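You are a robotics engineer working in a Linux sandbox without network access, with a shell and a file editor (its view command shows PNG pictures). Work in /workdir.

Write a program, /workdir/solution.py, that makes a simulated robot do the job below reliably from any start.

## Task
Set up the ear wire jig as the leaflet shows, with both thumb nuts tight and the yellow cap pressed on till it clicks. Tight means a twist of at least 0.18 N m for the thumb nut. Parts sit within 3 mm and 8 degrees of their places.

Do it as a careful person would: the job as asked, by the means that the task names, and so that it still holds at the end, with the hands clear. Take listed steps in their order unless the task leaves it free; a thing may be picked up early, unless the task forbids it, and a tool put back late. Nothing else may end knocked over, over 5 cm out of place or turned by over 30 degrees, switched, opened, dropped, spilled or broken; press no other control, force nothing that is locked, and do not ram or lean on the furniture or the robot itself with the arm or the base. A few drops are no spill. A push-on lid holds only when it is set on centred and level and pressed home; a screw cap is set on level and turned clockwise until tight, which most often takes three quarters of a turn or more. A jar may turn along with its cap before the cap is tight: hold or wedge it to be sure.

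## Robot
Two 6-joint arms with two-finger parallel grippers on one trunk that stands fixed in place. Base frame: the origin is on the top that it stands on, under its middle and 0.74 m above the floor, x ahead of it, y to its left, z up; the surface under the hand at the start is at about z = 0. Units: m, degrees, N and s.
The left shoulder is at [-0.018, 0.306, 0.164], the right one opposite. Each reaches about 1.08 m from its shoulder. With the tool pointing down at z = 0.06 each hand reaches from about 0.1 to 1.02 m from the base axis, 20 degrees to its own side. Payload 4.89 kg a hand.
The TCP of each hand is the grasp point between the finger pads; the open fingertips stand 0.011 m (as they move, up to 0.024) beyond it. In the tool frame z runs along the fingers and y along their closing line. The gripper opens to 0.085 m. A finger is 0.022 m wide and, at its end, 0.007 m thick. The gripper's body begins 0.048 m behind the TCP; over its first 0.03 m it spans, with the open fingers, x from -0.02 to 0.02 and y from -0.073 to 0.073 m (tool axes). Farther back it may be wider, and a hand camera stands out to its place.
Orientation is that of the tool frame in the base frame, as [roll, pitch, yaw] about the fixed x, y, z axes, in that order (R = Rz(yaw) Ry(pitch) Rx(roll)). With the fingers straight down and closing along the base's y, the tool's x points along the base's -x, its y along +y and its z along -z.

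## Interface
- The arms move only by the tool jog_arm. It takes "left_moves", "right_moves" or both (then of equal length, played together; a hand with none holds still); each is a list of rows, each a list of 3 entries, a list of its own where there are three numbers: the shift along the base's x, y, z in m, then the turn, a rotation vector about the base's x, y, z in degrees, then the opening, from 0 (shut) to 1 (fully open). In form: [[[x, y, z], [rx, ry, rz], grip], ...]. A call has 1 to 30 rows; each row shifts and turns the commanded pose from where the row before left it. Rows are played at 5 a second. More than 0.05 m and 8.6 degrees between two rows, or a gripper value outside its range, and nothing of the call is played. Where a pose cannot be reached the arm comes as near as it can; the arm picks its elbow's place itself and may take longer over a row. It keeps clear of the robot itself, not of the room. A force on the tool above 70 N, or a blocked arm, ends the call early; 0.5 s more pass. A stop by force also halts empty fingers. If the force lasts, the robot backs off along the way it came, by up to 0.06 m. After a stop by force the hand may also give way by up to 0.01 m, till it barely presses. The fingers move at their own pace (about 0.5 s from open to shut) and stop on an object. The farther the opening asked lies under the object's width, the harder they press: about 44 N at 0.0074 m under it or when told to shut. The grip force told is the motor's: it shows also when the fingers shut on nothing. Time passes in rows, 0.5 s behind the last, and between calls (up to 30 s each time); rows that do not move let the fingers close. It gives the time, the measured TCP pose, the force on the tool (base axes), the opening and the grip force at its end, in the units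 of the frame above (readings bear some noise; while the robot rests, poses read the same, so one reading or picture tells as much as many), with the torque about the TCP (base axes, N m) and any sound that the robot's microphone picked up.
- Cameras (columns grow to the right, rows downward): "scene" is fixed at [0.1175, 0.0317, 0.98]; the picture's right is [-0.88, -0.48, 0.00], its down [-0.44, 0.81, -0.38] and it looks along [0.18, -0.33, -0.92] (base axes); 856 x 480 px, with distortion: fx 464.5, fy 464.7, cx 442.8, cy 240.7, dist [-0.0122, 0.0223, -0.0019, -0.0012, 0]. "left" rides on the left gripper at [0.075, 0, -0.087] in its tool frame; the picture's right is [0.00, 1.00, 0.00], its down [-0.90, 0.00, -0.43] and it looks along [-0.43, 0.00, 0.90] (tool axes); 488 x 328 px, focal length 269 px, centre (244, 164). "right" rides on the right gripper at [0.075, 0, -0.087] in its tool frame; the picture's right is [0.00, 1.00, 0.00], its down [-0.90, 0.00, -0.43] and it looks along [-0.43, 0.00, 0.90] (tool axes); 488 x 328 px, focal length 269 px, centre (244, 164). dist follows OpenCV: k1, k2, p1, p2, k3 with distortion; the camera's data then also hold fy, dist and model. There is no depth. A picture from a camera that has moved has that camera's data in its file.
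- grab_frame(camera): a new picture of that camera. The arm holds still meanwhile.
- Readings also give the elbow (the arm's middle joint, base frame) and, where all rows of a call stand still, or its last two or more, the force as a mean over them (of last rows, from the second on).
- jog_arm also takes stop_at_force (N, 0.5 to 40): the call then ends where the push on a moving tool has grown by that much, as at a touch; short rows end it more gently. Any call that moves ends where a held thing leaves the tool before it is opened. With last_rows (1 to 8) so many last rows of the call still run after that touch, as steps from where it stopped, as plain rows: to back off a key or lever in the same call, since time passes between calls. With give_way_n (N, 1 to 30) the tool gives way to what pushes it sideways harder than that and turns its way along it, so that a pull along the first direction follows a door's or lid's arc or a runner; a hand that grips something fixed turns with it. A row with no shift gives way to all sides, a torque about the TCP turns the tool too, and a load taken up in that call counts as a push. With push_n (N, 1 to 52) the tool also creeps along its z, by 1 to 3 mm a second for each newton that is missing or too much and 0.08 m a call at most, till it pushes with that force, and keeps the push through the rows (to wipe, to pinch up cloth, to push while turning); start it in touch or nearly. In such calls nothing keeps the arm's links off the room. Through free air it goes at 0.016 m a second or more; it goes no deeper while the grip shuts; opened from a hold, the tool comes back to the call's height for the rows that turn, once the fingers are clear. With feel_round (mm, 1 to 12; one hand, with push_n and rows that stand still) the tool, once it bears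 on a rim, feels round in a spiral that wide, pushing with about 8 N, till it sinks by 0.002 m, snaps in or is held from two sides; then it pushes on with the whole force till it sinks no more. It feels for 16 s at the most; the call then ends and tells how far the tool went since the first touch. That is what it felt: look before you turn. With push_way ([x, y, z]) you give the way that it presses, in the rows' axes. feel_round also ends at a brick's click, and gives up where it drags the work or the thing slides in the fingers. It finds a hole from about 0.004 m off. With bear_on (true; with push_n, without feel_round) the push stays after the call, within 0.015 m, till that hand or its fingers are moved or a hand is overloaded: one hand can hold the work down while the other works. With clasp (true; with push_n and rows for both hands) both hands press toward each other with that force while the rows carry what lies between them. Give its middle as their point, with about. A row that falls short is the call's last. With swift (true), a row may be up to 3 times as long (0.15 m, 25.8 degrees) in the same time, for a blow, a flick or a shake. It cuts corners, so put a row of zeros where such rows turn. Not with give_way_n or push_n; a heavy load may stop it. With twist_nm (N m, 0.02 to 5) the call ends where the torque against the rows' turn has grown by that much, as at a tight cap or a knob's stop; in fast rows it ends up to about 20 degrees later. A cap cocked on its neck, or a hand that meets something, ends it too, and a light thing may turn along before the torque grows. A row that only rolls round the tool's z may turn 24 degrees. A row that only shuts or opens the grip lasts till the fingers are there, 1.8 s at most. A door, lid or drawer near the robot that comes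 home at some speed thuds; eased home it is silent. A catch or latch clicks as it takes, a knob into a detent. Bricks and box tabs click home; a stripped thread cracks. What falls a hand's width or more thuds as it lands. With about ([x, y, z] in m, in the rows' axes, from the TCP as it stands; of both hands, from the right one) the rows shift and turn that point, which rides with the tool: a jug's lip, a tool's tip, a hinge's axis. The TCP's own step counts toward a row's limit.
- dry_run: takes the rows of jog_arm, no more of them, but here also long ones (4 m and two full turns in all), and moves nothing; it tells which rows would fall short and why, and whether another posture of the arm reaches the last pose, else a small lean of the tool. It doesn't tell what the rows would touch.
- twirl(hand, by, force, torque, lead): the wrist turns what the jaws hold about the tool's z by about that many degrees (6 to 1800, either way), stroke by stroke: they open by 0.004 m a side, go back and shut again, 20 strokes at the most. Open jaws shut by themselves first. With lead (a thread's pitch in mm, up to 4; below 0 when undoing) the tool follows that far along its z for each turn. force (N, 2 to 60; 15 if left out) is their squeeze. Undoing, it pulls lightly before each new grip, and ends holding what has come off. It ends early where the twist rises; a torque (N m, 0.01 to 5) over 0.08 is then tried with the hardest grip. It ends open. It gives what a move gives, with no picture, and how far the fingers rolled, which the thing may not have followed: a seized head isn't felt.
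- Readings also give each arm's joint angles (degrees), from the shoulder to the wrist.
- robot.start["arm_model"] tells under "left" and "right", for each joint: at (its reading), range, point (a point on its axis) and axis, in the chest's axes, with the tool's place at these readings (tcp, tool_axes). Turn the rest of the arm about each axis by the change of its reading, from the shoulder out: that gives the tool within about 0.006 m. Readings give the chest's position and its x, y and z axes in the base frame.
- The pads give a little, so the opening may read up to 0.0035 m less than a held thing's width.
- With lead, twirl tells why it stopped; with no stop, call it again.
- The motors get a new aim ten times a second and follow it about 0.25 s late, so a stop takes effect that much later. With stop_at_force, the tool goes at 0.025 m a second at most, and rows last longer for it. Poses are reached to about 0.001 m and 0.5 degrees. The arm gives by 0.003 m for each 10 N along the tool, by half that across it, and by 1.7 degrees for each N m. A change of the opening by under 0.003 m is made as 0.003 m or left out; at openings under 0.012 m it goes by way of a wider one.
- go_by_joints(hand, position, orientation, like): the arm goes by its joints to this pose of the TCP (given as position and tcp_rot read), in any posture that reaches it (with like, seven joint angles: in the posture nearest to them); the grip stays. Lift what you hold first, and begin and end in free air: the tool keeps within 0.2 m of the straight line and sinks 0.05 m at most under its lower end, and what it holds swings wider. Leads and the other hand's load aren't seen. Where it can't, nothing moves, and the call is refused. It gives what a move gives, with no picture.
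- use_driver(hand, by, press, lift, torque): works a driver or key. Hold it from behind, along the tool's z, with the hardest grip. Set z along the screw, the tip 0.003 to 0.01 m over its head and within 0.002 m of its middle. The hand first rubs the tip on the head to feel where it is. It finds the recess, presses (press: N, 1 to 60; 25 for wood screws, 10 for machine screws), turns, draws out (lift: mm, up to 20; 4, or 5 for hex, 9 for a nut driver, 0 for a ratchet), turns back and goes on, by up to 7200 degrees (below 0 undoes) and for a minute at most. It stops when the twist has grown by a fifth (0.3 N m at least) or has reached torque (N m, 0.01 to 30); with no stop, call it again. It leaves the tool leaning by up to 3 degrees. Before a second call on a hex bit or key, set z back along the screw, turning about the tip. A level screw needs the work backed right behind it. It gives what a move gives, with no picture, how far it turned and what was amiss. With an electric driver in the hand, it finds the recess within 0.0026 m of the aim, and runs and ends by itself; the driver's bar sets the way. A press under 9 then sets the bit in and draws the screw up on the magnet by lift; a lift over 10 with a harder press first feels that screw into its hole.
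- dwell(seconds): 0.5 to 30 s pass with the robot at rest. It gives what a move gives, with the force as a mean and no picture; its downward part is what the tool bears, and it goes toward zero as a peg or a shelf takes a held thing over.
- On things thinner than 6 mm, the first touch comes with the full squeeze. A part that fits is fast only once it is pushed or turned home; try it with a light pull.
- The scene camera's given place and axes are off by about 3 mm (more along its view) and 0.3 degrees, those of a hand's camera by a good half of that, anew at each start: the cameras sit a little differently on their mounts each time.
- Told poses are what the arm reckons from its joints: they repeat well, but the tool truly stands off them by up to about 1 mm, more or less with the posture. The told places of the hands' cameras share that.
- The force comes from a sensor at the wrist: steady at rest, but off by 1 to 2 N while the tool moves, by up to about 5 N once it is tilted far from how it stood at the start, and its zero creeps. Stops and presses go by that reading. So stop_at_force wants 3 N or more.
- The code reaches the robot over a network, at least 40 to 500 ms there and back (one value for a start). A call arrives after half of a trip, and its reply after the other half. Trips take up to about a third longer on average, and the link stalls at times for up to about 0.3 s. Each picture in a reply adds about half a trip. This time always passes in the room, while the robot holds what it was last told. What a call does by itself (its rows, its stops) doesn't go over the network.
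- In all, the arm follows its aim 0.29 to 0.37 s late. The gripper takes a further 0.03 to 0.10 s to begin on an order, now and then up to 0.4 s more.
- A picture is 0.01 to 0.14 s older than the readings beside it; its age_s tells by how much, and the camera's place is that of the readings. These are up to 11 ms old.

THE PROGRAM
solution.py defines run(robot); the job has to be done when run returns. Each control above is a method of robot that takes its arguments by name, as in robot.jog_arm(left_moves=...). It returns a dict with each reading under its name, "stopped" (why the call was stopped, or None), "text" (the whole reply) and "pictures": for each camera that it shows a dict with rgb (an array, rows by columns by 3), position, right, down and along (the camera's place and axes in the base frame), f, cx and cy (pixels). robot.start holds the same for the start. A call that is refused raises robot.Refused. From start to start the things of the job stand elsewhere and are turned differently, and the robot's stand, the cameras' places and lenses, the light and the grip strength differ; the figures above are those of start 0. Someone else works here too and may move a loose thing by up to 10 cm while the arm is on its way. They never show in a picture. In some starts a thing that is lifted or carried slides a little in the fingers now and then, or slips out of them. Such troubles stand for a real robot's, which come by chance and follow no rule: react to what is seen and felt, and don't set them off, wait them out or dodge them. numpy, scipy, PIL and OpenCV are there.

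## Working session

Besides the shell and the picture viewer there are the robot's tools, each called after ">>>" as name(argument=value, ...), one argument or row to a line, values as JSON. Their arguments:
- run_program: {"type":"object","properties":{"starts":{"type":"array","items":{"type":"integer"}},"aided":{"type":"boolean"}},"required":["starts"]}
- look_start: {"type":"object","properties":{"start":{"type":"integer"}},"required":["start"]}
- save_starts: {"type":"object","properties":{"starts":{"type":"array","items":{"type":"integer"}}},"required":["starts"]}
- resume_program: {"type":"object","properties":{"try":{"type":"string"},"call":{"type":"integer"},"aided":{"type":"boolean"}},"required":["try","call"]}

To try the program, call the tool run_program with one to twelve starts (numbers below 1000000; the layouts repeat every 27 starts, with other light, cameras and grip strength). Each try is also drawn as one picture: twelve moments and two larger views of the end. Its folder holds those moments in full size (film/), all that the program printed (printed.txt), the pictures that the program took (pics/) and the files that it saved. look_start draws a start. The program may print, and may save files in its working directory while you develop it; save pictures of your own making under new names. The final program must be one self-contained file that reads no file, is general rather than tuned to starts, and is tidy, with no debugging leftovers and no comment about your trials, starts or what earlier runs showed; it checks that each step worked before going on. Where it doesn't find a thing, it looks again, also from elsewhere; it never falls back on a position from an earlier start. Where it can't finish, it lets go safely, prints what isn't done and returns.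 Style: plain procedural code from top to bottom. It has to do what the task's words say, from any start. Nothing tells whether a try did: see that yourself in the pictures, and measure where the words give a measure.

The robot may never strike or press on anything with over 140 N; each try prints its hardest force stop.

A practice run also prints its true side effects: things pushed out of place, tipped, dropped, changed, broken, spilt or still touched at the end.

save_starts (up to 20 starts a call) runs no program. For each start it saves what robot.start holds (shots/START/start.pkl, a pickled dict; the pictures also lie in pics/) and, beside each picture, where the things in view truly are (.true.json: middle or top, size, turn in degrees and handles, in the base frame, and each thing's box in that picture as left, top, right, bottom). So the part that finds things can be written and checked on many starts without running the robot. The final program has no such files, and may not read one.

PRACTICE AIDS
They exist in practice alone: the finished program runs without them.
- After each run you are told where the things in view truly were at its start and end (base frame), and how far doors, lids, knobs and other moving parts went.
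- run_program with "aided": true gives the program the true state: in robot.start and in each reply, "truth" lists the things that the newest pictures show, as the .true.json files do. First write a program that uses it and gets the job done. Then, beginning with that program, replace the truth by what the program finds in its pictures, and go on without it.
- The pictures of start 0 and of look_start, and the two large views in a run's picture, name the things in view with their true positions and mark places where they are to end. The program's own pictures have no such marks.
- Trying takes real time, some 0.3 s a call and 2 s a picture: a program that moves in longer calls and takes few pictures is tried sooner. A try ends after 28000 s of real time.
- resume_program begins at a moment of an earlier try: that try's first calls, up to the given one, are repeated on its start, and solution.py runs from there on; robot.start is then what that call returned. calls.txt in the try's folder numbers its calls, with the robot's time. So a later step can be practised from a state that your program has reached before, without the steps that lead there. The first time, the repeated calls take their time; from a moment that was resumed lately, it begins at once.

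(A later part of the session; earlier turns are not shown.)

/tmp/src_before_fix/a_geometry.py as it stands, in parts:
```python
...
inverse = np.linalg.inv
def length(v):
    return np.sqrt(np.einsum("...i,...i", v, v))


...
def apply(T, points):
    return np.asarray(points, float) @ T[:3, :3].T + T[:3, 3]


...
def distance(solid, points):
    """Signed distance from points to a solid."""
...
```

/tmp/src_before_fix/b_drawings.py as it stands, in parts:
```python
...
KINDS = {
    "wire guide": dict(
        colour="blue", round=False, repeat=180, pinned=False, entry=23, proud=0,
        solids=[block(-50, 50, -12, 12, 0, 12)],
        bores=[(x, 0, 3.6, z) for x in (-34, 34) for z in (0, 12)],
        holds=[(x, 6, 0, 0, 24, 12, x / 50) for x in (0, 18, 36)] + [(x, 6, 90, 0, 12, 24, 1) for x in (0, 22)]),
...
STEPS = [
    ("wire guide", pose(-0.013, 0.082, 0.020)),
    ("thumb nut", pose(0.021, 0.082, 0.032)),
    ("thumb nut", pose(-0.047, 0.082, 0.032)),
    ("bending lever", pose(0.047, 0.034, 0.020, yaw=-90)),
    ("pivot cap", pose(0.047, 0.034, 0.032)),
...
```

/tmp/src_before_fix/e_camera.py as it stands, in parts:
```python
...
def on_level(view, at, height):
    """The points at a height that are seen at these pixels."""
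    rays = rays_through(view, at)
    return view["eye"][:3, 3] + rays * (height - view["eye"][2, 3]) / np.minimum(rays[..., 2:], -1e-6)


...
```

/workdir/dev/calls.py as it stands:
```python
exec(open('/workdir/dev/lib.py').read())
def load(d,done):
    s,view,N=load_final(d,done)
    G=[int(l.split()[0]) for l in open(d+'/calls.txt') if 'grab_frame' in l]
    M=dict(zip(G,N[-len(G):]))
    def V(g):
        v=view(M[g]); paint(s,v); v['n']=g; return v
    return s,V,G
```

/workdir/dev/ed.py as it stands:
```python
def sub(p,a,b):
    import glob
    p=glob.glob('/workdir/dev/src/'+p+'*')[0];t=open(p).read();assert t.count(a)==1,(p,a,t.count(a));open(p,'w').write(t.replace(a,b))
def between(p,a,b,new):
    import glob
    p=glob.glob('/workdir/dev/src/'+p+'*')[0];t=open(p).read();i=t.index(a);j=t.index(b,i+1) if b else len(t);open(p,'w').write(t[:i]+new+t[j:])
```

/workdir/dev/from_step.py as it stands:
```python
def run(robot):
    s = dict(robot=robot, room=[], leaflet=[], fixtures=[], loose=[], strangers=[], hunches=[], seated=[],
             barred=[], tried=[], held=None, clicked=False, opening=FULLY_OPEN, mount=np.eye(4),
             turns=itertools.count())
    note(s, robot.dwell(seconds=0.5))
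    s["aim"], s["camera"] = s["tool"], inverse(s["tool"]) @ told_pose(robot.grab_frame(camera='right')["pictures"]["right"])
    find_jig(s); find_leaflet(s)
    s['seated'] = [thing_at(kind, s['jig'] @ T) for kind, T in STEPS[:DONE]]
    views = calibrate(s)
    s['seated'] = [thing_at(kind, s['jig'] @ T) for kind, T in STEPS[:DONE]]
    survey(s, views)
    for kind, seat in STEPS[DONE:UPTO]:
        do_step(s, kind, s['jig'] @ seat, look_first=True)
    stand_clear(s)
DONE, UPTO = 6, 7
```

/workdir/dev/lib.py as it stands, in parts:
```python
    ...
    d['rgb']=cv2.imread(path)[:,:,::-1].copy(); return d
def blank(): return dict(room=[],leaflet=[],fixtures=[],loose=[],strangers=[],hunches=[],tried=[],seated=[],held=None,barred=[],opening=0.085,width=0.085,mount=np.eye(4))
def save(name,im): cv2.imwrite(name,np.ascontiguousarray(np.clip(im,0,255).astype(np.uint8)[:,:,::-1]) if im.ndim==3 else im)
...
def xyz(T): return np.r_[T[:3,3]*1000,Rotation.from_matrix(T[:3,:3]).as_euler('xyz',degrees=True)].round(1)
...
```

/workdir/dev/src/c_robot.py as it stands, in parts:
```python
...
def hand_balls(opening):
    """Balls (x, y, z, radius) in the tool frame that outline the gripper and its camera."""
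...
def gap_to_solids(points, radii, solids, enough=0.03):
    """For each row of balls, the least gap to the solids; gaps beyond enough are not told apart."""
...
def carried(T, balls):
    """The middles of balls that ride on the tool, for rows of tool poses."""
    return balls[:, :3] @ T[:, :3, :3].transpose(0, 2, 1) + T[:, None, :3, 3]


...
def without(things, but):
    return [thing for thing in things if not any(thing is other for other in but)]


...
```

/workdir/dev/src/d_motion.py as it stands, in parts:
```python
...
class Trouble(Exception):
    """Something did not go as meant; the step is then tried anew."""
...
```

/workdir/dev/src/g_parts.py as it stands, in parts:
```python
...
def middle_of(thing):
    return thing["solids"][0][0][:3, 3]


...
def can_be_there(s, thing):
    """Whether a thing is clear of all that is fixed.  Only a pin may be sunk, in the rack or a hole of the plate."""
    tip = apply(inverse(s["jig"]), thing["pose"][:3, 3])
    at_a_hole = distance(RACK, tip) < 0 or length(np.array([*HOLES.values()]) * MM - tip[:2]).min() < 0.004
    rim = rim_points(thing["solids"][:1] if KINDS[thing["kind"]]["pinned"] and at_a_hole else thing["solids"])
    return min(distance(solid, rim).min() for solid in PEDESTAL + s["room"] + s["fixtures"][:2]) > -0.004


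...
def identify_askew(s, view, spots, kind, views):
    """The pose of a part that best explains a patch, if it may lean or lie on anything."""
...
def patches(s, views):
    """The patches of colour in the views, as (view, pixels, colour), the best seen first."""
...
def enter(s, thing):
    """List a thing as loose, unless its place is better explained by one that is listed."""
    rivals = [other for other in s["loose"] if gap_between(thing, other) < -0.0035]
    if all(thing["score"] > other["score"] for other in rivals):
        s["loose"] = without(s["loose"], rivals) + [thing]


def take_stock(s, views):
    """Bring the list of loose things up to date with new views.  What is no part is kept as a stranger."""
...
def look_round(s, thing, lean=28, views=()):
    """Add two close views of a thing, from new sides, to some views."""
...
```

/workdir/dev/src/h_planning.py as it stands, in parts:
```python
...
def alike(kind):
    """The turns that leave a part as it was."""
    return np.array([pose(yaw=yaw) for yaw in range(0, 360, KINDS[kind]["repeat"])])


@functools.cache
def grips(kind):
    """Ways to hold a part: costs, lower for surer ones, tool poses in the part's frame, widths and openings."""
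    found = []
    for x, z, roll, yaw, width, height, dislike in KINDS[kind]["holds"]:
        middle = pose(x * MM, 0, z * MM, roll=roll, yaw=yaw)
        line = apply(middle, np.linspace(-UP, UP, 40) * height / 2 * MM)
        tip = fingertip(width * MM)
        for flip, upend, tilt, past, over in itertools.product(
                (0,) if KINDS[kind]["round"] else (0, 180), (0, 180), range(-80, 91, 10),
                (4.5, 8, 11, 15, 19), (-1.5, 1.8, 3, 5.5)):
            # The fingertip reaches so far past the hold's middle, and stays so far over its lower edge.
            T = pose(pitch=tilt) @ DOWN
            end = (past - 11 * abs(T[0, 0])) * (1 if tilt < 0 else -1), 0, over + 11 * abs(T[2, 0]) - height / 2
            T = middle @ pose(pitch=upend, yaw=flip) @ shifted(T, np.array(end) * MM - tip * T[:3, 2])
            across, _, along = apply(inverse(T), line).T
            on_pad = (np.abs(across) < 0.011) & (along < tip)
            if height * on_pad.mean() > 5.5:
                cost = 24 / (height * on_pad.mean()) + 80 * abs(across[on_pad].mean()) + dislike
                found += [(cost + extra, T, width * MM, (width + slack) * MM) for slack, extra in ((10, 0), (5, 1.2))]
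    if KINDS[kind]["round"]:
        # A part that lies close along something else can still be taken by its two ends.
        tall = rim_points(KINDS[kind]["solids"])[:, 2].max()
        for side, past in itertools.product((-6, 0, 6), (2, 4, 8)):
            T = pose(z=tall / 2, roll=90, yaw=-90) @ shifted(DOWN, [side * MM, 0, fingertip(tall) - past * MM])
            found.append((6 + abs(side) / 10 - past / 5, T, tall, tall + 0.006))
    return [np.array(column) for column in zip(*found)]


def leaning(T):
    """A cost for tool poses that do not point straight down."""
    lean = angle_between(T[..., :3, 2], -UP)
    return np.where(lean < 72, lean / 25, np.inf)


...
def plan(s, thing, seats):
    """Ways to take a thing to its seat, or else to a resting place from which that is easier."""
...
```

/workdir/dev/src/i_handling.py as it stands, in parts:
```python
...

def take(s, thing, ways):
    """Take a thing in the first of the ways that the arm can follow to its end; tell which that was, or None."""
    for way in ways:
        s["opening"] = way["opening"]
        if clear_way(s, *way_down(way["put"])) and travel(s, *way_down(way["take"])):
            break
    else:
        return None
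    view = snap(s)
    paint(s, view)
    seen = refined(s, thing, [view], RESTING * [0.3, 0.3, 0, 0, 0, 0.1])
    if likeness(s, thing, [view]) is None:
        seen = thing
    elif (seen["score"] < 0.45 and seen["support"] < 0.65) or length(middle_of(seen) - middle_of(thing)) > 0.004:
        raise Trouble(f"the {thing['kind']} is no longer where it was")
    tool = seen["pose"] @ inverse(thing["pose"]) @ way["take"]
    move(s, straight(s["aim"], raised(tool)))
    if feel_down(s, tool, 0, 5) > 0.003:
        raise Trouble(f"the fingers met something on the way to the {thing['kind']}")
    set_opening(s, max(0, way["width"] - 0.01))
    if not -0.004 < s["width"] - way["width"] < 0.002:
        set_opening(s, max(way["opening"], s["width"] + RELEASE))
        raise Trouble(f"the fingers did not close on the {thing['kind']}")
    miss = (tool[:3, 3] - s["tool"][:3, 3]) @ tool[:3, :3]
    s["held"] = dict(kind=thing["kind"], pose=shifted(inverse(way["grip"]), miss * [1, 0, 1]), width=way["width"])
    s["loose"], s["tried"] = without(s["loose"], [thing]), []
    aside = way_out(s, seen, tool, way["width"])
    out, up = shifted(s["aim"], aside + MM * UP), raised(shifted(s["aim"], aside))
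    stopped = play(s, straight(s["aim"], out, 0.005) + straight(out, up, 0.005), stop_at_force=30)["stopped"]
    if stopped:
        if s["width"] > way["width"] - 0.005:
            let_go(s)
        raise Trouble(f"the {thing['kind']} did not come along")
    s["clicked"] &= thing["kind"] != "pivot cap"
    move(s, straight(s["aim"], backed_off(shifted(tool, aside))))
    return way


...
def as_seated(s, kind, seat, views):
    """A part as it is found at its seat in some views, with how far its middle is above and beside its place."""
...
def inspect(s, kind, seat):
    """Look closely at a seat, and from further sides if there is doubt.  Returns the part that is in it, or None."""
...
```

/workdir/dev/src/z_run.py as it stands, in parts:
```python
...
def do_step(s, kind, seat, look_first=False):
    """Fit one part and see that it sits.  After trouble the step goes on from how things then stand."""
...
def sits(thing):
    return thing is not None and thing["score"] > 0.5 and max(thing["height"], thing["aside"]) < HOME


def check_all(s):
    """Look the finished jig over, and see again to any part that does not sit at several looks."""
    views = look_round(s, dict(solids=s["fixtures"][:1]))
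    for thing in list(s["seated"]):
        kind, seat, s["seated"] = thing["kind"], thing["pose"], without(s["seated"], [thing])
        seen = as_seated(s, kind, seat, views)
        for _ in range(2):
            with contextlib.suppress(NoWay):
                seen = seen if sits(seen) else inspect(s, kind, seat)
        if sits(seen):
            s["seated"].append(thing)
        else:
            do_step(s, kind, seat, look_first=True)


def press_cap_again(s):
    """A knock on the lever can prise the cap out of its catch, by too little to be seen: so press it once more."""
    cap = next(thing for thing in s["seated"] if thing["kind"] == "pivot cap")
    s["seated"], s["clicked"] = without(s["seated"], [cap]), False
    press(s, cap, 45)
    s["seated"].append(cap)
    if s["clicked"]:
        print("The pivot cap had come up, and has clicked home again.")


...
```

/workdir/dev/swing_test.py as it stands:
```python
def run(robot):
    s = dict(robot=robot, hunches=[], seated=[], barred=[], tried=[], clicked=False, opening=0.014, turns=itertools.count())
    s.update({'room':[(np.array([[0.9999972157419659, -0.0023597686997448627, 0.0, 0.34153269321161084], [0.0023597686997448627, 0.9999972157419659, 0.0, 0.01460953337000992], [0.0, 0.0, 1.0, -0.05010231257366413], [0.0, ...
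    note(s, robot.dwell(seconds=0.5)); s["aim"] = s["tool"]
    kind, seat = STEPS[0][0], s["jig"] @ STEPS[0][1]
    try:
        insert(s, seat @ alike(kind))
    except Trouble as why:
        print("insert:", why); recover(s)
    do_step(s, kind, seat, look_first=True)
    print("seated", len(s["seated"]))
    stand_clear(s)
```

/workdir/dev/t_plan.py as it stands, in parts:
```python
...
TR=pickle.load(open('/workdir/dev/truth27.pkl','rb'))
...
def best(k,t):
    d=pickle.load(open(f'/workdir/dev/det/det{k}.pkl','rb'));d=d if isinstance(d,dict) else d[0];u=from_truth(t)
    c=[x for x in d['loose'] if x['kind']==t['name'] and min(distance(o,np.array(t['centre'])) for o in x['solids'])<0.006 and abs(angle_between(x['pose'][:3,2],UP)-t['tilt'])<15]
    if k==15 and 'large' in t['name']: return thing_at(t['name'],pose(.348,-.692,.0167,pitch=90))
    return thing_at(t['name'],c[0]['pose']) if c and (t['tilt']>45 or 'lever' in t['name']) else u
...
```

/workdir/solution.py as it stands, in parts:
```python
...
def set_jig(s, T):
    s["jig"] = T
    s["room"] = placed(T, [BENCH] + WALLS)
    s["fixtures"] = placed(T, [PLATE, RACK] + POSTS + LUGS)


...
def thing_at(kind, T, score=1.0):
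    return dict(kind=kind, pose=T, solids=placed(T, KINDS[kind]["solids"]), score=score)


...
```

View /tmp/a.png

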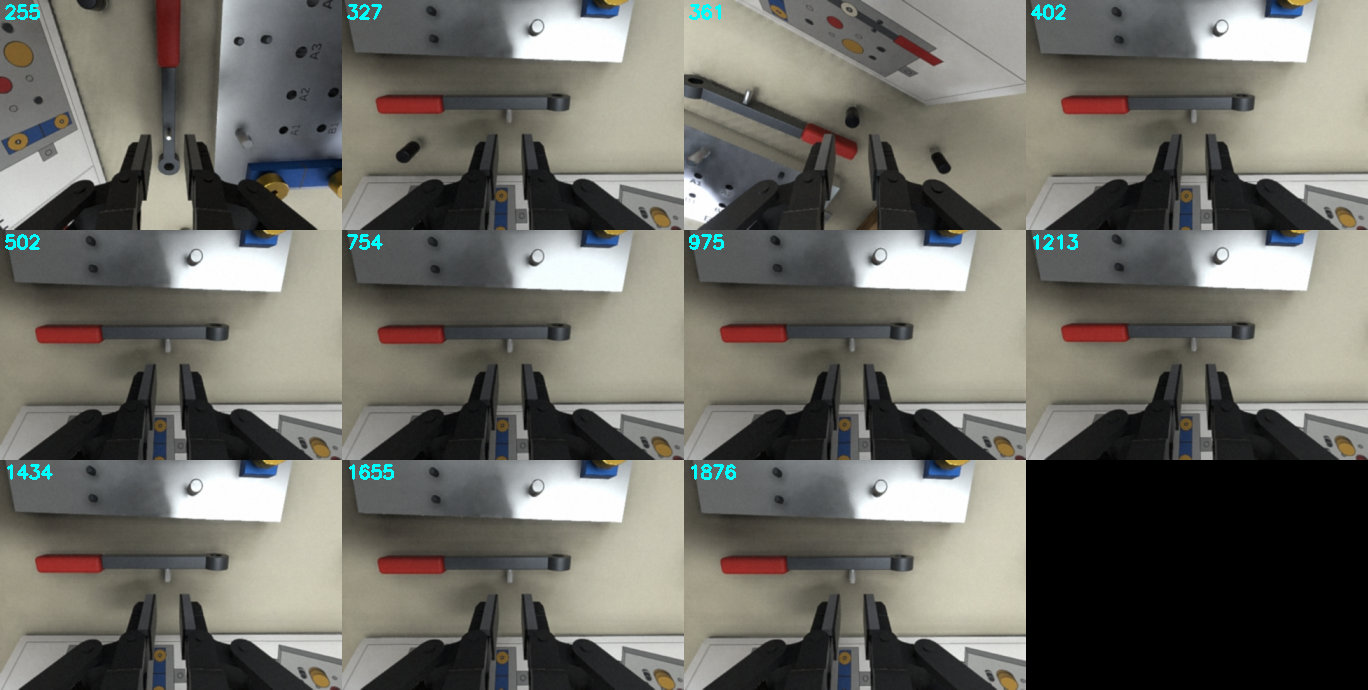

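```bash
cd /workdir && cat dev/src/c_robot.py | sed -n 1,169p | grep -n -A22 "def hand_balls\|def clearance\|def gap_to_solids" | cut -c1-170; cat > /tmp/t5.py <<'E'
exec(open('/workdir/dev/calls.py').read())
d='/workdir/runs/072_start339'
s,V,G=load(d,3)
vs=[V(g) for g in (389,392,395,398)]
take_stock(s,vs)
p=np.array([.397,-.45,.01])
near=[(v,sp) for v,sp,c in patches(s,vs) if c=='red' and length(on_level(v,sp.mean(0),.01)-p)<.035]
t=identify_askew(s,*near[0],'bending lever',vs); print(xyz(t['pose']),t['score']); enter(s,t)
seats=s['jig']@STEPS[3][1]@alike('bending lever')
pickle.dump((s,t),open('/tmp/lever339.pkl','wb'))
W=plan(s,t,seats)
for w in W[:14]:
    b=hand_balls(w['opening'])
    gap=(np.min([distance(x,apply(w['take'],b[:,:3])) for x in t['solids']],0)-b[:,3]).min()
    print(round(w['cost'],2),xyz(w['take']),xyz(w['grip']),w['width'],w['opening'],w['goals'] is seats,round(gap*1000,1))
for kind in KINDS:
    c,T,wd,op=grips(kind); gaps=[]
    for Ti,o in zip(T,op):
        b=hand_balls(o); gaps.append((np.min([distance(x,apply(Ti,b[:,:3])) for x in KINDS[kind]['solids']],0)-b[:,3]).min())
    gaps=np.array(gaps)*1000; print(kind,len(gaps),[(k,int((gaps<k).sum())) for k in (-1,0,1,1.5,2)], set(np.round(wd[gaps<1]*1000)))
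E
python /tmp/t5.py
```

```text
68:def hand_balls(opening):
69-    """Balls (x, y, z, radius) in the tool frame that outline the gripper and its camera."""
70-    pad, tip = opening / 2 / MM, fingertip(opening) / MM
71-    half = [(x, pad + y, tip - back, 0) for x in (-11, -5.5, 0, 5.5, 11) for y in (0, 7.5)
72-            for back in (0, 5, 10, 16, 23, 30, 37)] + [(x, pad + 3.7, tip, 0) for x in (-11, 0, 11)]
73-    for share in np.linspace(0, 1, 7):
74-        half += [(x * (7 + 6 * share), pad + 12 + 19 * share, tip - 6 - 40 * share, 0) for x in (-1, 0, 1)]
75-    for share in np.linspace(0, 1, 4):
76-        half += [(0, pad + 25 + share * (31 - 0.75 * pad), tip - 51 - 43 * share, 10)]
77-        half += [(x, pad + 7 + share * (6 - pad), (tip - 45) * (1 - share) - 77 * share, 8) for x in (-12, 12)]
78-    half += [(0, 10, -65, 17), (0, 27, -86, 18), (-41, 6, -97, 17), (-41, 6, -111, 17)]
79-    half += [(27 * np.cos(a), 27 * np.sin(a), -115, 13) for a in np.radians([18, 54, 90, 126, 162])]
80-    middle = [(83, 0, -101, 21), (55, 0, -118, 10)]
81-    return np.vstack([half, np.array(half) * [1, -1, 1, 1], middle]) * MM
82-
83-
84-def rim_points(solids):
85-    """Points round the upper and lower rims of solids."""
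86-    return np.vstack([apply(middle, RIMS[is_round] * half) for middle, half, is_round in solids])
87-
88-
89-def part_balls(kind, T):
90-    """A part's outline, as balls without size."""
--
94:def gap_to_solids(points, radii, solids, enough=0.03):
95-    """For each row of balls, the least gap to the solids; gaps beyond enough are not told apart."""
96-    gap = np.full(len(points), enough)
97-    centres = points.mean(1)
98-    spans = (length(points - centres[:, None]) + radii).max(1)
99-    lowest = points[..., 2] - radii
100-    for solid in solids:
101-        top = solid[0][2, 3] + np.abs(solid[0][2, :3]) @ solid[1]
102-        if lowest.min() < top + enough and (rows := distance(solid, centres) - spans < enough).any():
103-            low = np.flatnonzero((lowest[rows] < top + enough).any(0))
104-            gaps = distance(solid, points[np.ix_(rows, low)]) - radii[low]
105-            gap[rows] = np.minimum(gap[rows], gaps.min(1, initial=enough))
106-    return gap
107-
108-
109-def carried(T, balls):
110-    """The middles of balls that ride on the tool, for rows of tool poses."""
111-    return balls[:, :3] @ T[:, :3, :3].transpose(0, 2, 1) + T[:, None, :3, 3]
112-
113-
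114-def arm_gap(s, q, opening):
115-    """For rows of joint angles, the room that is left beyond the arm's safety margins."""
116-    T, links = arm_at(q)
--
154:def clearance(s, T, opening, solids, held=None, enough=0.03):
155-    """For rows of tool poses, the hand's gap to the solids and the arm's spare room."""
156-    q = joints_for(T)
157-    balls = hand_balls(opening)
158-    if held:
159-        balls = np.vstack([balls, part_balls(held["kind"], held["pose"])])
160-    off_axis = length((T[:, :3, 3] - HAND * T[:, :3, 2] - SHOULDER)[:, :2])
161-    arm = np.minimum(off_axis - 0.165, 0.1 * np.minimum(q - JOINTS_LOW, JOINTS_HIGH - q).min(1))
162-    hand = np.zeros(len(T))
163-    if (rows := arm > -0.02).any():
164-        arm[rows] = np.minimum(arm[rows], arm_gap(s, q[rows], opening))
165-    if (rows := arm > -0.02).any():
166-        hand[rows] = gap_to_solids(carried(T[rows], balls), balls[:, 3], solids, enough)
167-    return hand, arm
168-
169-Traceback (most recent call last):
  File "/tmp/t5.py", line 8, in <module>
    t=identify_askew(s,*near[0],'bending lever',vs); print(xyz(t['pose']),t['score']); enter(s,t)
                        ~~~~^^^
IndexError: list index out of range
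```

```bash
cd /workdir && sed -i 's/for g in (389,392,395,398)/for g in (314,317,320,323)/; s/<.035\]/<.06]/' /tmp/t5.py && sed -i 's/^near=/print(xyz(s["jig"]),[(c,on_level(v,sp.mean(0),.01)) for v,sp,c in patches(s,vs) if c=="red"])\nnear=/' /tmp/t5.py && python /tmp/t5.py
```

```text
[ 280.1 -379.7   -0.     0.     0.     0. ] [('red', array([ 0.3938, -0.4554,  0.01  ])), ('red', array([ 0.3939, -0.4544,  0.01  ])), ('red', array([ 0.1597, -0.5149,  0.01  ])), ('red', array([ 0.1529, -0.5081,  0.01  ])), ('red', array([ 0.3932, -0.4322,  0.01  ])), ('red', array([ 0.3929, -0.4451,  0.01  ])), ('red', array([0.2693, 0.0303, 0.01  ])), ('red', array([0.285 , 0.1182, 0.01  ]))]
[ 381.  -319.    11.   -88.5    1.   -87.8] 0.8190824520783646
5.8 [ 407.7 -363.4   32.4  179.    -8.5 -177.7] [ 45.  -21.5  25.6 180.   80.  -90. ] 0.006 0.016 False -1.5
5.91 [ 398.7 -363.7   30.6  179.     1.5 -177.9] [ 45.  -19.9  16.5 -90.   90.    0. ] 0.006 0.016 False -5.5
5.92 [ 403.7 -363.5   30.7 -179.    -1.5    2.1] [ 45.  -19.9  21.5 -90.  -90.    0. ] 0.006 0.016 False -1.5
6.19 [ 407.8 -363.3   28.9  179.    -8.5 -177.7] [ 45.  -18.   25.6 180.   80.  -90. ] 0.006 0.016 False -1.5
6.19 [ 407.7 -363.4   32.4 -179.     8.5    2.3] [  45.   -21.5   25.6 -180.   -80.    90. ] 0.006 0.016 False -1.5
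6.2 [ 411.4 -363.2   29.7  179.   -18.5 -177.5] [  45.   -18.7   29.2 -180.    70.   -90. ] 0.006 0.016 False -1.5
6.31 [ 388.8 -381.1   31.6  178.5   -1.    92.2] [  62.   -21.5    6.    90.     0.  -180. ] 0.012 0.022 False 3.4
6.33 [ 389.8 -407.    31.2  178.5   -1.    92.2] [  88.   -21.5    6.    90.     0.  -180. ] 0.012 0.022 False 5.0
6.38 [ 388.8 -381.1   31.6 -178.5    1.   -87.8] [ 62.  -21.5   6.  -90.    0.    0. ] 0.012 0.022 False 3.4
6.39 [ 395.4 -363.8   30.5  179.     1.5 -177.9] [ 45.  -19.9  13.2 -90.   90.    0. ] 0.006 0.016 False -4.5
6.4 [ 389.8 -407.    31.2 -178.5    1.   -87.8] [ 88.  -21.5   6.  -90.    0.    0. ] 0.012 0.022 False 5.0
6.41 [ 407.  -363.4   30.8 -179.    -1.5    2.1] [ 45.  -19.9  24.8 -90.  -90.    0. ] 0.006 0.016 False 1.8
6.56 [ 407.8 -363.3   28.9 -179.     8.5    2.3] [  45.   -18.    25.6 -180.   -80.    90. ] 0.006 0.016 False -1.5
6.65 [ 414.7 -363.1   29.8  179.   -18.5 -177.5] [  45.   -18.7   32.5 -180.    70.   -90. ] 0.006 0.016 False 1.8
wire guide 11232 [(-1, 666), (0, 742), (1, 1104), (1.5, 1600), (2, 1866)] {np.float64(24.0), np.float64(12.0)}
thumb nut 713 [(-1, 0), (0, 0), (1, 0), (1.5, 0), (2, 0)] set()
bending lever 15056 [(-1, 4491), (0, 5143), (1, 5748), (1.5, 6165), (2, 6745)] {np.float64(12.0), np.float64(6.0)}
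pivot cap 921 [(-1, 0), (0, 0), (1, 0), (1.5, 0), (2, 0)] set()
nylon roller 1153 [(-1, 0), (0, 0), (1, 0), (1.5, 0), (2, 0)] set()
small former 1393 [(-1, 0), (0, 0), (1, 0), (1.5, 0), (2, 0)] set()
large former 1393 [(-1, 0), (0, 0), (1, 0), (1.5, 0), (2, 0)] set()
stop peg 1393 [(-1, 0), (0, 0), (1, 0), (1.5, 0), (2, 0)] set()
```

```bash
cd /workdir && cp -r dev/src dev/src_072 && cat dev/t_plan.py; python - <<'E'
exec(open('dev/ed.py').read())
sub('g_','''    """Whether a thing is clear of all that is fixed.  Only a pin may be sunk, in the rack or a hole of the plate."""
''','''    """Whether a thing is clear of all that is fixed or fitted.  Only a pin may be sunk, in the rack or the plate."""
    if any(distance(other["solids"][0], middle_of(thing)) < 0.002 for other in s["seated"]):
        return False
''')
sub('h_','''            found.append((6 + abs(side) / 10 - past / 5, T, tall, tall + 0.006))
    return [np.array(column) for column in zip(*found)]
''','''            found.append((6 + abs(side) / 10 - past / 5, T, tall, tall + 0.006))
    costs, poses, widths, openings = (np.array(column) for column in zip(*found))
    # The open hand must not run into the part itself.
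    gaps = np.zeros(len(found))
    for opening in np.unique(openings):
        balls, rows = hand_balls(opening), openings == opening
        gaps[rows] = gap_to_solids(carried(poses[rows], balls), balls[:, 3], KINDS[kind]["solids"])
    return [column[gaps > 0.002] for column in (costs, poses, widths, openings)]
''')
sub('i_','''def take(s, thing, ways):
    """Take a thing in the first of the ways that the arm can follow to its end; tell which that was, or None."""
    for way in ways:
''','''def times_missed(s, T):
    """How often a grip at about this place, and closing about this way, has just failed."""
    return sum(length((T - other)[:3, 3]) < 0.015 and abs(T[:3, 1] @ other[:3, 1]) > 0.85 for other in s["missed"])


def take(s, thing, ways):
    """Take a thing in the first of the ways that the arm can follow to its end; tell which that was, or None.

    Ways that have just failed come last.
    """
    for way in sorted(ways, key=lambda each: times_missed(s, each["take"])):
''')
sub('i_','''    tool = seen["pose"] @ inverse(thing["pose"]) @ way["take"]
''','''    tool = seen["pose"] @ inverse(thing["pose"]) @ way["take"]
    s["missed"].append(tool)
''')
sub('i_','''    s["clicked"] &= thing["kind"] != "pivot cap"
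''','''    s["missed"] = []
    s["clicked"] &= thing["kind"] != "pivot cap"
''')
between('z_','def check_all(s):','def press_cap_again','''def first_amiss(s):
    """Look the jig over.  Returns the first part that does not sit at several looks, struck off the list, or None."""
    views = look_round(s, dict(solids=s["fixtures"][:1]))
    for thing in list(s["seated"]):
        kind, seat, s["seated"] = thing["kind"], thing["pose"], without(s["seated"], [thing])
        seen = as_seated(s, kind, seat, views)
        for _ in range(2):
            with contextlib.suppress(NoWay):
                seen = seen if sits(seen) else inspect(s, kind, seat)
        if not sits(seen):
            return thing
        s["seated"].append(thing)
    return None


def check_all(s):
    """See again to each part that is amiss, till one look at the whole jig shows them all in their seats."""
    for _ in STEPS:
        thing = first_amiss(s)
        if thing is None:
            return
        do_step(s, thing["kind"], thing["pose"], look_first=True)
    raise Trouble("the parts do not all stay in their places")


''')
sub('z_','''             barred=[], tried=[], held=None,''','''             barred=[], tried=[], missed=[], held=None,''')
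E
sed -i 's/barred=\[\], tried=\[\], held=None/barred=[], tried=[], missed=[], held=None/' dev/from_step.py
sed -i 's/hunches=\[\],tried=\[\],seated=\[\]/hunches=[],tried=[],missed=[],seated=[]/' dev/lib.py; nproc
```

```text
exec(open('/workdir/dev/lib.py').read())
TR=pickle.load(open('/workdir/dev/truth27.pkl','rb'))
def from_truth(t):
    kind=t['name'];P=part_balls(kind,np.eye(4))[:,:3];c=(P.min(0)+P.max(0))/2
    T=pose(pitch=90 if t['tilt']>45 else 0,yaw=t['yaw']+(90 if kind=='wire guide' else 0))
    T=shifted(T,np.array(t['centre'])-apply(T,c))
    if t['centre'][2]<0.02: T=shifted(T,-part_balls(kind,T)[:,2].min()*UP)
    return thing_at(kind,T)
def best(k,t):
    d=pickle.load(open(f'/workdir/dev/det/det{k}.pkl','rb'));d=d if isinstance(d,dict) else d[0];u=from_truth(t)
    c=[x for x in d['loose'] if x['kind']==t['name'] and min(distance(o,np.array(t['centre'])) for o in x['solids'])<0.006 and abs(angle_between(x['pose'][:3,2],UP)-t['tilt'])<15]
    if k==15 and 'large' in t['name']: return thing_at(t['name'],pose(.348,-.692,.0167,pitch=90))
    return thing_at(t['name'],c[0]['pose']) if c and (t['tilt']>45 or 'lever' in t['name']) else u
if __name__=='__main__':
  for k in (map(int,sys.argv[1:]) if sys.argv[1:] else range(27)):
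    s,T=TR[k];s['barred']=[];set_jig(s,s['jig']);s['loose']=[best(k,t) for t in T if t['name'] in KINDS];out=[];t0=time.time()
    for kind,seat in STEPS:
        seat=s['jig']@seat;c=[t for t in s['loose'] if t['kind']==kind]
        if kind in('wire guide','small former'): s['loose']=without(s['loose'],c[:-1]);c=c[-1:]
        th=c[0];seats=seat@alike(kind)
        for n in range(3):
            so=obstacles(s,[th]);W=plan(s,th,seats);s['loose']=without(s['loose'],[th])
            if not W: out.append(f'NONE {kind}');break
            w=W[0];op=w['width']+RELEASE
            G=inverse(th['pose'])@w['take'];puts=w['goals']@G;cp=cramped(s,puts,op,so);P=puts[cp.argmin()]
            a=np.ravel(clearance(s,w['take'][None],w['opening'],so))*1000;b=np.ravel(clearance(s,P[None],op,so))*1000
            r=route(s,backed_off(w['take']),backed_off(P),w['width'],dict(kind=kind,pose=inverse(G)))
            l1,l2=angle_between(w['take'][:3,2],-UP),angle_between(P[:3,2],-UP)
            if r is None or min(a[1],b[1])<2 or w['cost']>7 or w['goals'] is not seats: out.append(f"{kind.split()[0 if 'former' in kind else -1][:3]}{'' if w['goals'] is seats else '>rest'} c{w['cost']:.1f} {l1:.0f}/{l2:.0f} h{a[0]:.1f},{b[0]:.1f} a{a[1]:.0f},{b[1]:.0f}"+(' NOROUTE' if r is None else ''))
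            if w['goals'] is seats: break
            th=thing_at(kind,P@inverse(G));s['loose'].append(th)
        if 'nut' in kind:
            P=np.array([pose(*apply(seat,[0,0,.005]))@pose(yaw=b)@pose(pitch=l)@pose(yaw=y-b)@pose(z=.0235)@DOWN for l in range(0,9) for b in range(0,360,30) for y in range(0,360,30)])
            h,a=clearance(s,P,0.034,obstacles(s));a=np.where(h>.0012,a,-1).reshape(9,-1).max(1)
            if a[0]<0.004: out.append(f'twirl {(a*1000).round()}')
        s['seated'].append(thing_at(kind,seat))
    print(k,f'{time.time()-t0:.0f}s',' | '.join(out),flush=True)
2
```

```bash
cd /workdir && cat > /tmp/t6.py <<'E'
__name__='x'
exec(open('/workdir/dev/t_plan.py').read())
new=grips
src=open('/workdir/dev/src_072/h_planning.py').read(); exec(src[src.index('@functools.cache'):src.index('def leaning')]); old=grips
print([(k,len(old(k)[0]),len(new(k)[0])) for k in KINDS],flush=True)
for k in range(27):
    s,T=TR[k];s['barred']=[];set_jig(s,s['jig']);s['loose']=[best(k,t) for t in T if t['name'] in KINDS];out=[]
    for kind,seat in STEPS[:4]:
        seat=s['jig']@seat;c=[t for t in s['loose'] if t['kind']==kind]
        if kind=='wire guide': s['loose']=without(s['loose'],c[:-1]);c=c[-1:]
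        th=c[0];seats=seat@alike(kind)
        if 'nut' not in kind:
            grips=old; a=plan(s,th,seats)[0]
            kept=(np.abs(new(kind)[1]-a['grip']).max((1,2))<1e-9).any()
            if kept: out.append('same')
            else:
                grips=new; b=plan(s,th,seats); out.append(f"{kind} {a['cost']:.2f} {xyz(a['grip'])} -> "+(f"{b[0]['cost']:.2f} {xyz(b[0]['grip'])} {b[0]['goals'] is seats}" if b else 'NONE'))
        s['loose']=without(s['loose'],[th]); s['seated'].append(thing_at(kind,seat))
    print(k,out,flush=True)
E
(nice python /tmp/t6.py > /tmp/t6.out 2>&1 &) ; sed -i 's/^DONE, UPTO = .*/DONE, UPTO = 3, 4/' dev/from_step.py && cat dev/build.py && python dev/build.py dev/from_step.py && python -m py_compile solution.py && tail -5 solution.py; sleep 25; cat /tmp/t6.out
```

```text
import glob,sys
# build.py final | dev | <extra run file>
mode=sys.argv[1]
src=''.join(open(f).read() for f in sorted(glob.glob('/workdir/dev/src/[a-z]*.py')))
if mode not in('final','dev'): src+='\n'+open(mode).read()
if mode!='final': src+='\nTRACE='+repr(open('/workdir/dev/trace.txt').read().split())+'\n'+open('/workdir/dev/debug.py').read()
compile(src,'solution.py','exec')
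open('/workdir/solution.py','w').write(src.rstrip()+'\n')
print(len(src.splitlines()),'lines')
2104 lines
    except Exception:
        log(_tb.format_exc()); raise
    finally:
        for v in _views: v['picture'] = dict(v['picture'], rgb=cv2.imencode('.png', v['picture']['rgb'])[1])
        for i in range(0, len(_views), 120): _pickle.dump(_views[i:i+120], open('views.pkl' if not i else f'views{i//120}.pkl', 'wb'))
[('wire guide', 11232, 9366), ('thumb nut', 713, 713), ('bending lever', 15056, 8311), ('pivot cap', 921, 921), ('nylon roller', 1153, 1153), ('small former', 1393, 1393), ('large former', 1393, 1393), ('stop peg', 1393, 1393)]
0 ['same', 'same']
1 ['same', 'same']
2 ['same', 'bending lever 6.07 [  45.    -3.7   37.2 -180.   -20.    90. ] -> 6.76 [ 45.  -10.6  39.8 180.  -10.   90. ] True']
3 ['same', 'bending lever 3.88 [ 45.   -0.   34.9 180.    0.  -90. ] -> 3.91 [ 60.  -0.  30. 180.   0.  -0.] True']
4 ['same', 'same']
5 ['same', 'same']
```

>>> resume_program(
  try="072_start339",
  call=263,
)

```text
start 339: the program ran to its end; ended at 1196 s after 178 calls; force stops 0; side effects: none; picture: runs/073_start339/film.png
truly, at the start (base frame, m): large former middle [0.365, -0.692, 0.017], turned 91.0 degrees; small former middle [0.173, -0.502, 0.017], turned -23.0 degrees; stop peg middle [0.437, -0.457, 0.017], turned 69.0 degrees; stop peg middle [0.436, -0.562, 0.017], turned 52.0 degrees; stop peg middle [0.361, -0.576, 0.006], turned 86.0 degrees; wire guide middle [0.235, -0.183, 0.006], turned -13.0 degrees; bending lever middle [0.391, -0.379, 0.013], turned -93.0 degrees; nylon roller middle [0.38, -0.174, 0.007], turned -129.0 degrees; thumb nut middle [0.319, -0.207, 0.008], turned 48.0 degrees; thumb nut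 middle [0.428, -0.19, 0.008], turned -161.0 degrees; pivot cap middle [0.131, -0.262, 0.008], turned -55.0 degrees; ladybird head middle [0.377, 0.025, 0.006], turned -90.0 degrees; ladybird eye middle [0.441, 0.006, 0.007], turned 90.0 degrees; ladybird eye middle [0.441, 0.056, 0.007], turned 90.0 degrees; right wing case middle [0.262, 0.037, 0.006], turned -90.0 degrees; ladybird spot middle [0.441, 0.108, 0.007], turned 90.0 degrees
truly, at the end (base frame, m): large former middle [0.365, -0.692, 0.017], turned 91.0 degrees; small former middle [0.173, -0.502, 0.017], turned -23.0 degrees; stop peg middle [0.437, -0.457, 0.017], turned 69.0 degrees; stop peg middle [0.436, -0.562, 0.017], turned 52.0 degrees; stop peg middle [0.361, -0.576, 0.006], turned 86.0 degrees; wire guide middle [0.267, -0.298, 0.026], turned -90.0 degrees; bending lever middle [0.328, -0.422, 0.033], turned -90.0 degrees; nylon roller middle [0.38, -0.174, 0.007], turned -129.0 degrees; thumb nut middle [0.233, -0.298, 0.039], turned -4.0 degrees; thumb nut middle [0.301, -0.298, 0.04], turned -170.0 degrees; pivot cap middle [0.131, -0.262, 0.008], turned -55.0 degrees; leaflet middle [0.58, 0.33, 0.133], turned -90.0 degrees; leaflet middle [0.568, -0.306, 0.133], turned -88.0 degrees; ladybird feeler middle [0.406, 0.502, 0.005], turned 0.0 degrees; ladybird leg middle [0.394, 0.561, 0.005], turned 0.0 degrees; ladybird feeler middle [0.316, 0.502, 0.005], turned 0.0 degrees
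Trying the bending lever again: the fingers did not close on the bending lever.
```

```bash
cd /workdir; cat /tmp/t6.out | grep -v "'same', 'same'"; python dev/build.py final
```

```text
[('wire guide', 11232, 9366), ('thumb nut', 713, 713), ('bending lever', 15056, 8311), ('pivot cap', 921, 921), ('nylon roller', 1153, 1153), ('small former', 1393, 1393), ('large former', 1393, 1393), ('stop peg', 1393, 1393)]
2 ['same', 'bending lever 6.07 [  45.    -3.7   37.2 -180.   -20.    90. ] -> 6.76 [ 45.  -10.6  39.8 180.  -10.   90. ] True']
3 ['same', 'bending lever 3.88 [ 45.   -0.   34.9 180.    0.  -90. ] -> 3.91 [ 60.  -0.  30. 180.   0.  -0.] True']
13 ['same', 'bending lever 6.59 [  45.     6.7   37.2 -180.   -30.   -90. ] -> 7.36 [  45.     2.7   41.7 -180.   -30.   -90. ] True']
18 ['same', 'bending lever 3.79 [ 45.    0.   34.9 180.    0.   90. ] -> 3.86 [ 60.    0.   27.5 180.    0.  180. ] True']
23 ['same', 'bending lever 3.79 [ 45.   -0.   34.9 180.    0.  -90. ] -> 4.29 [ 45.   -0.   39.4 180.    0.  -90. ] True']
24 ['same', 'bending lever 3.87 [ 45.   -0.   34.9 180.    0.  -90. ] -> 4.06 [ 45.   -0.   27.5 180.    0.   -0. ] True']
2026 lines
```

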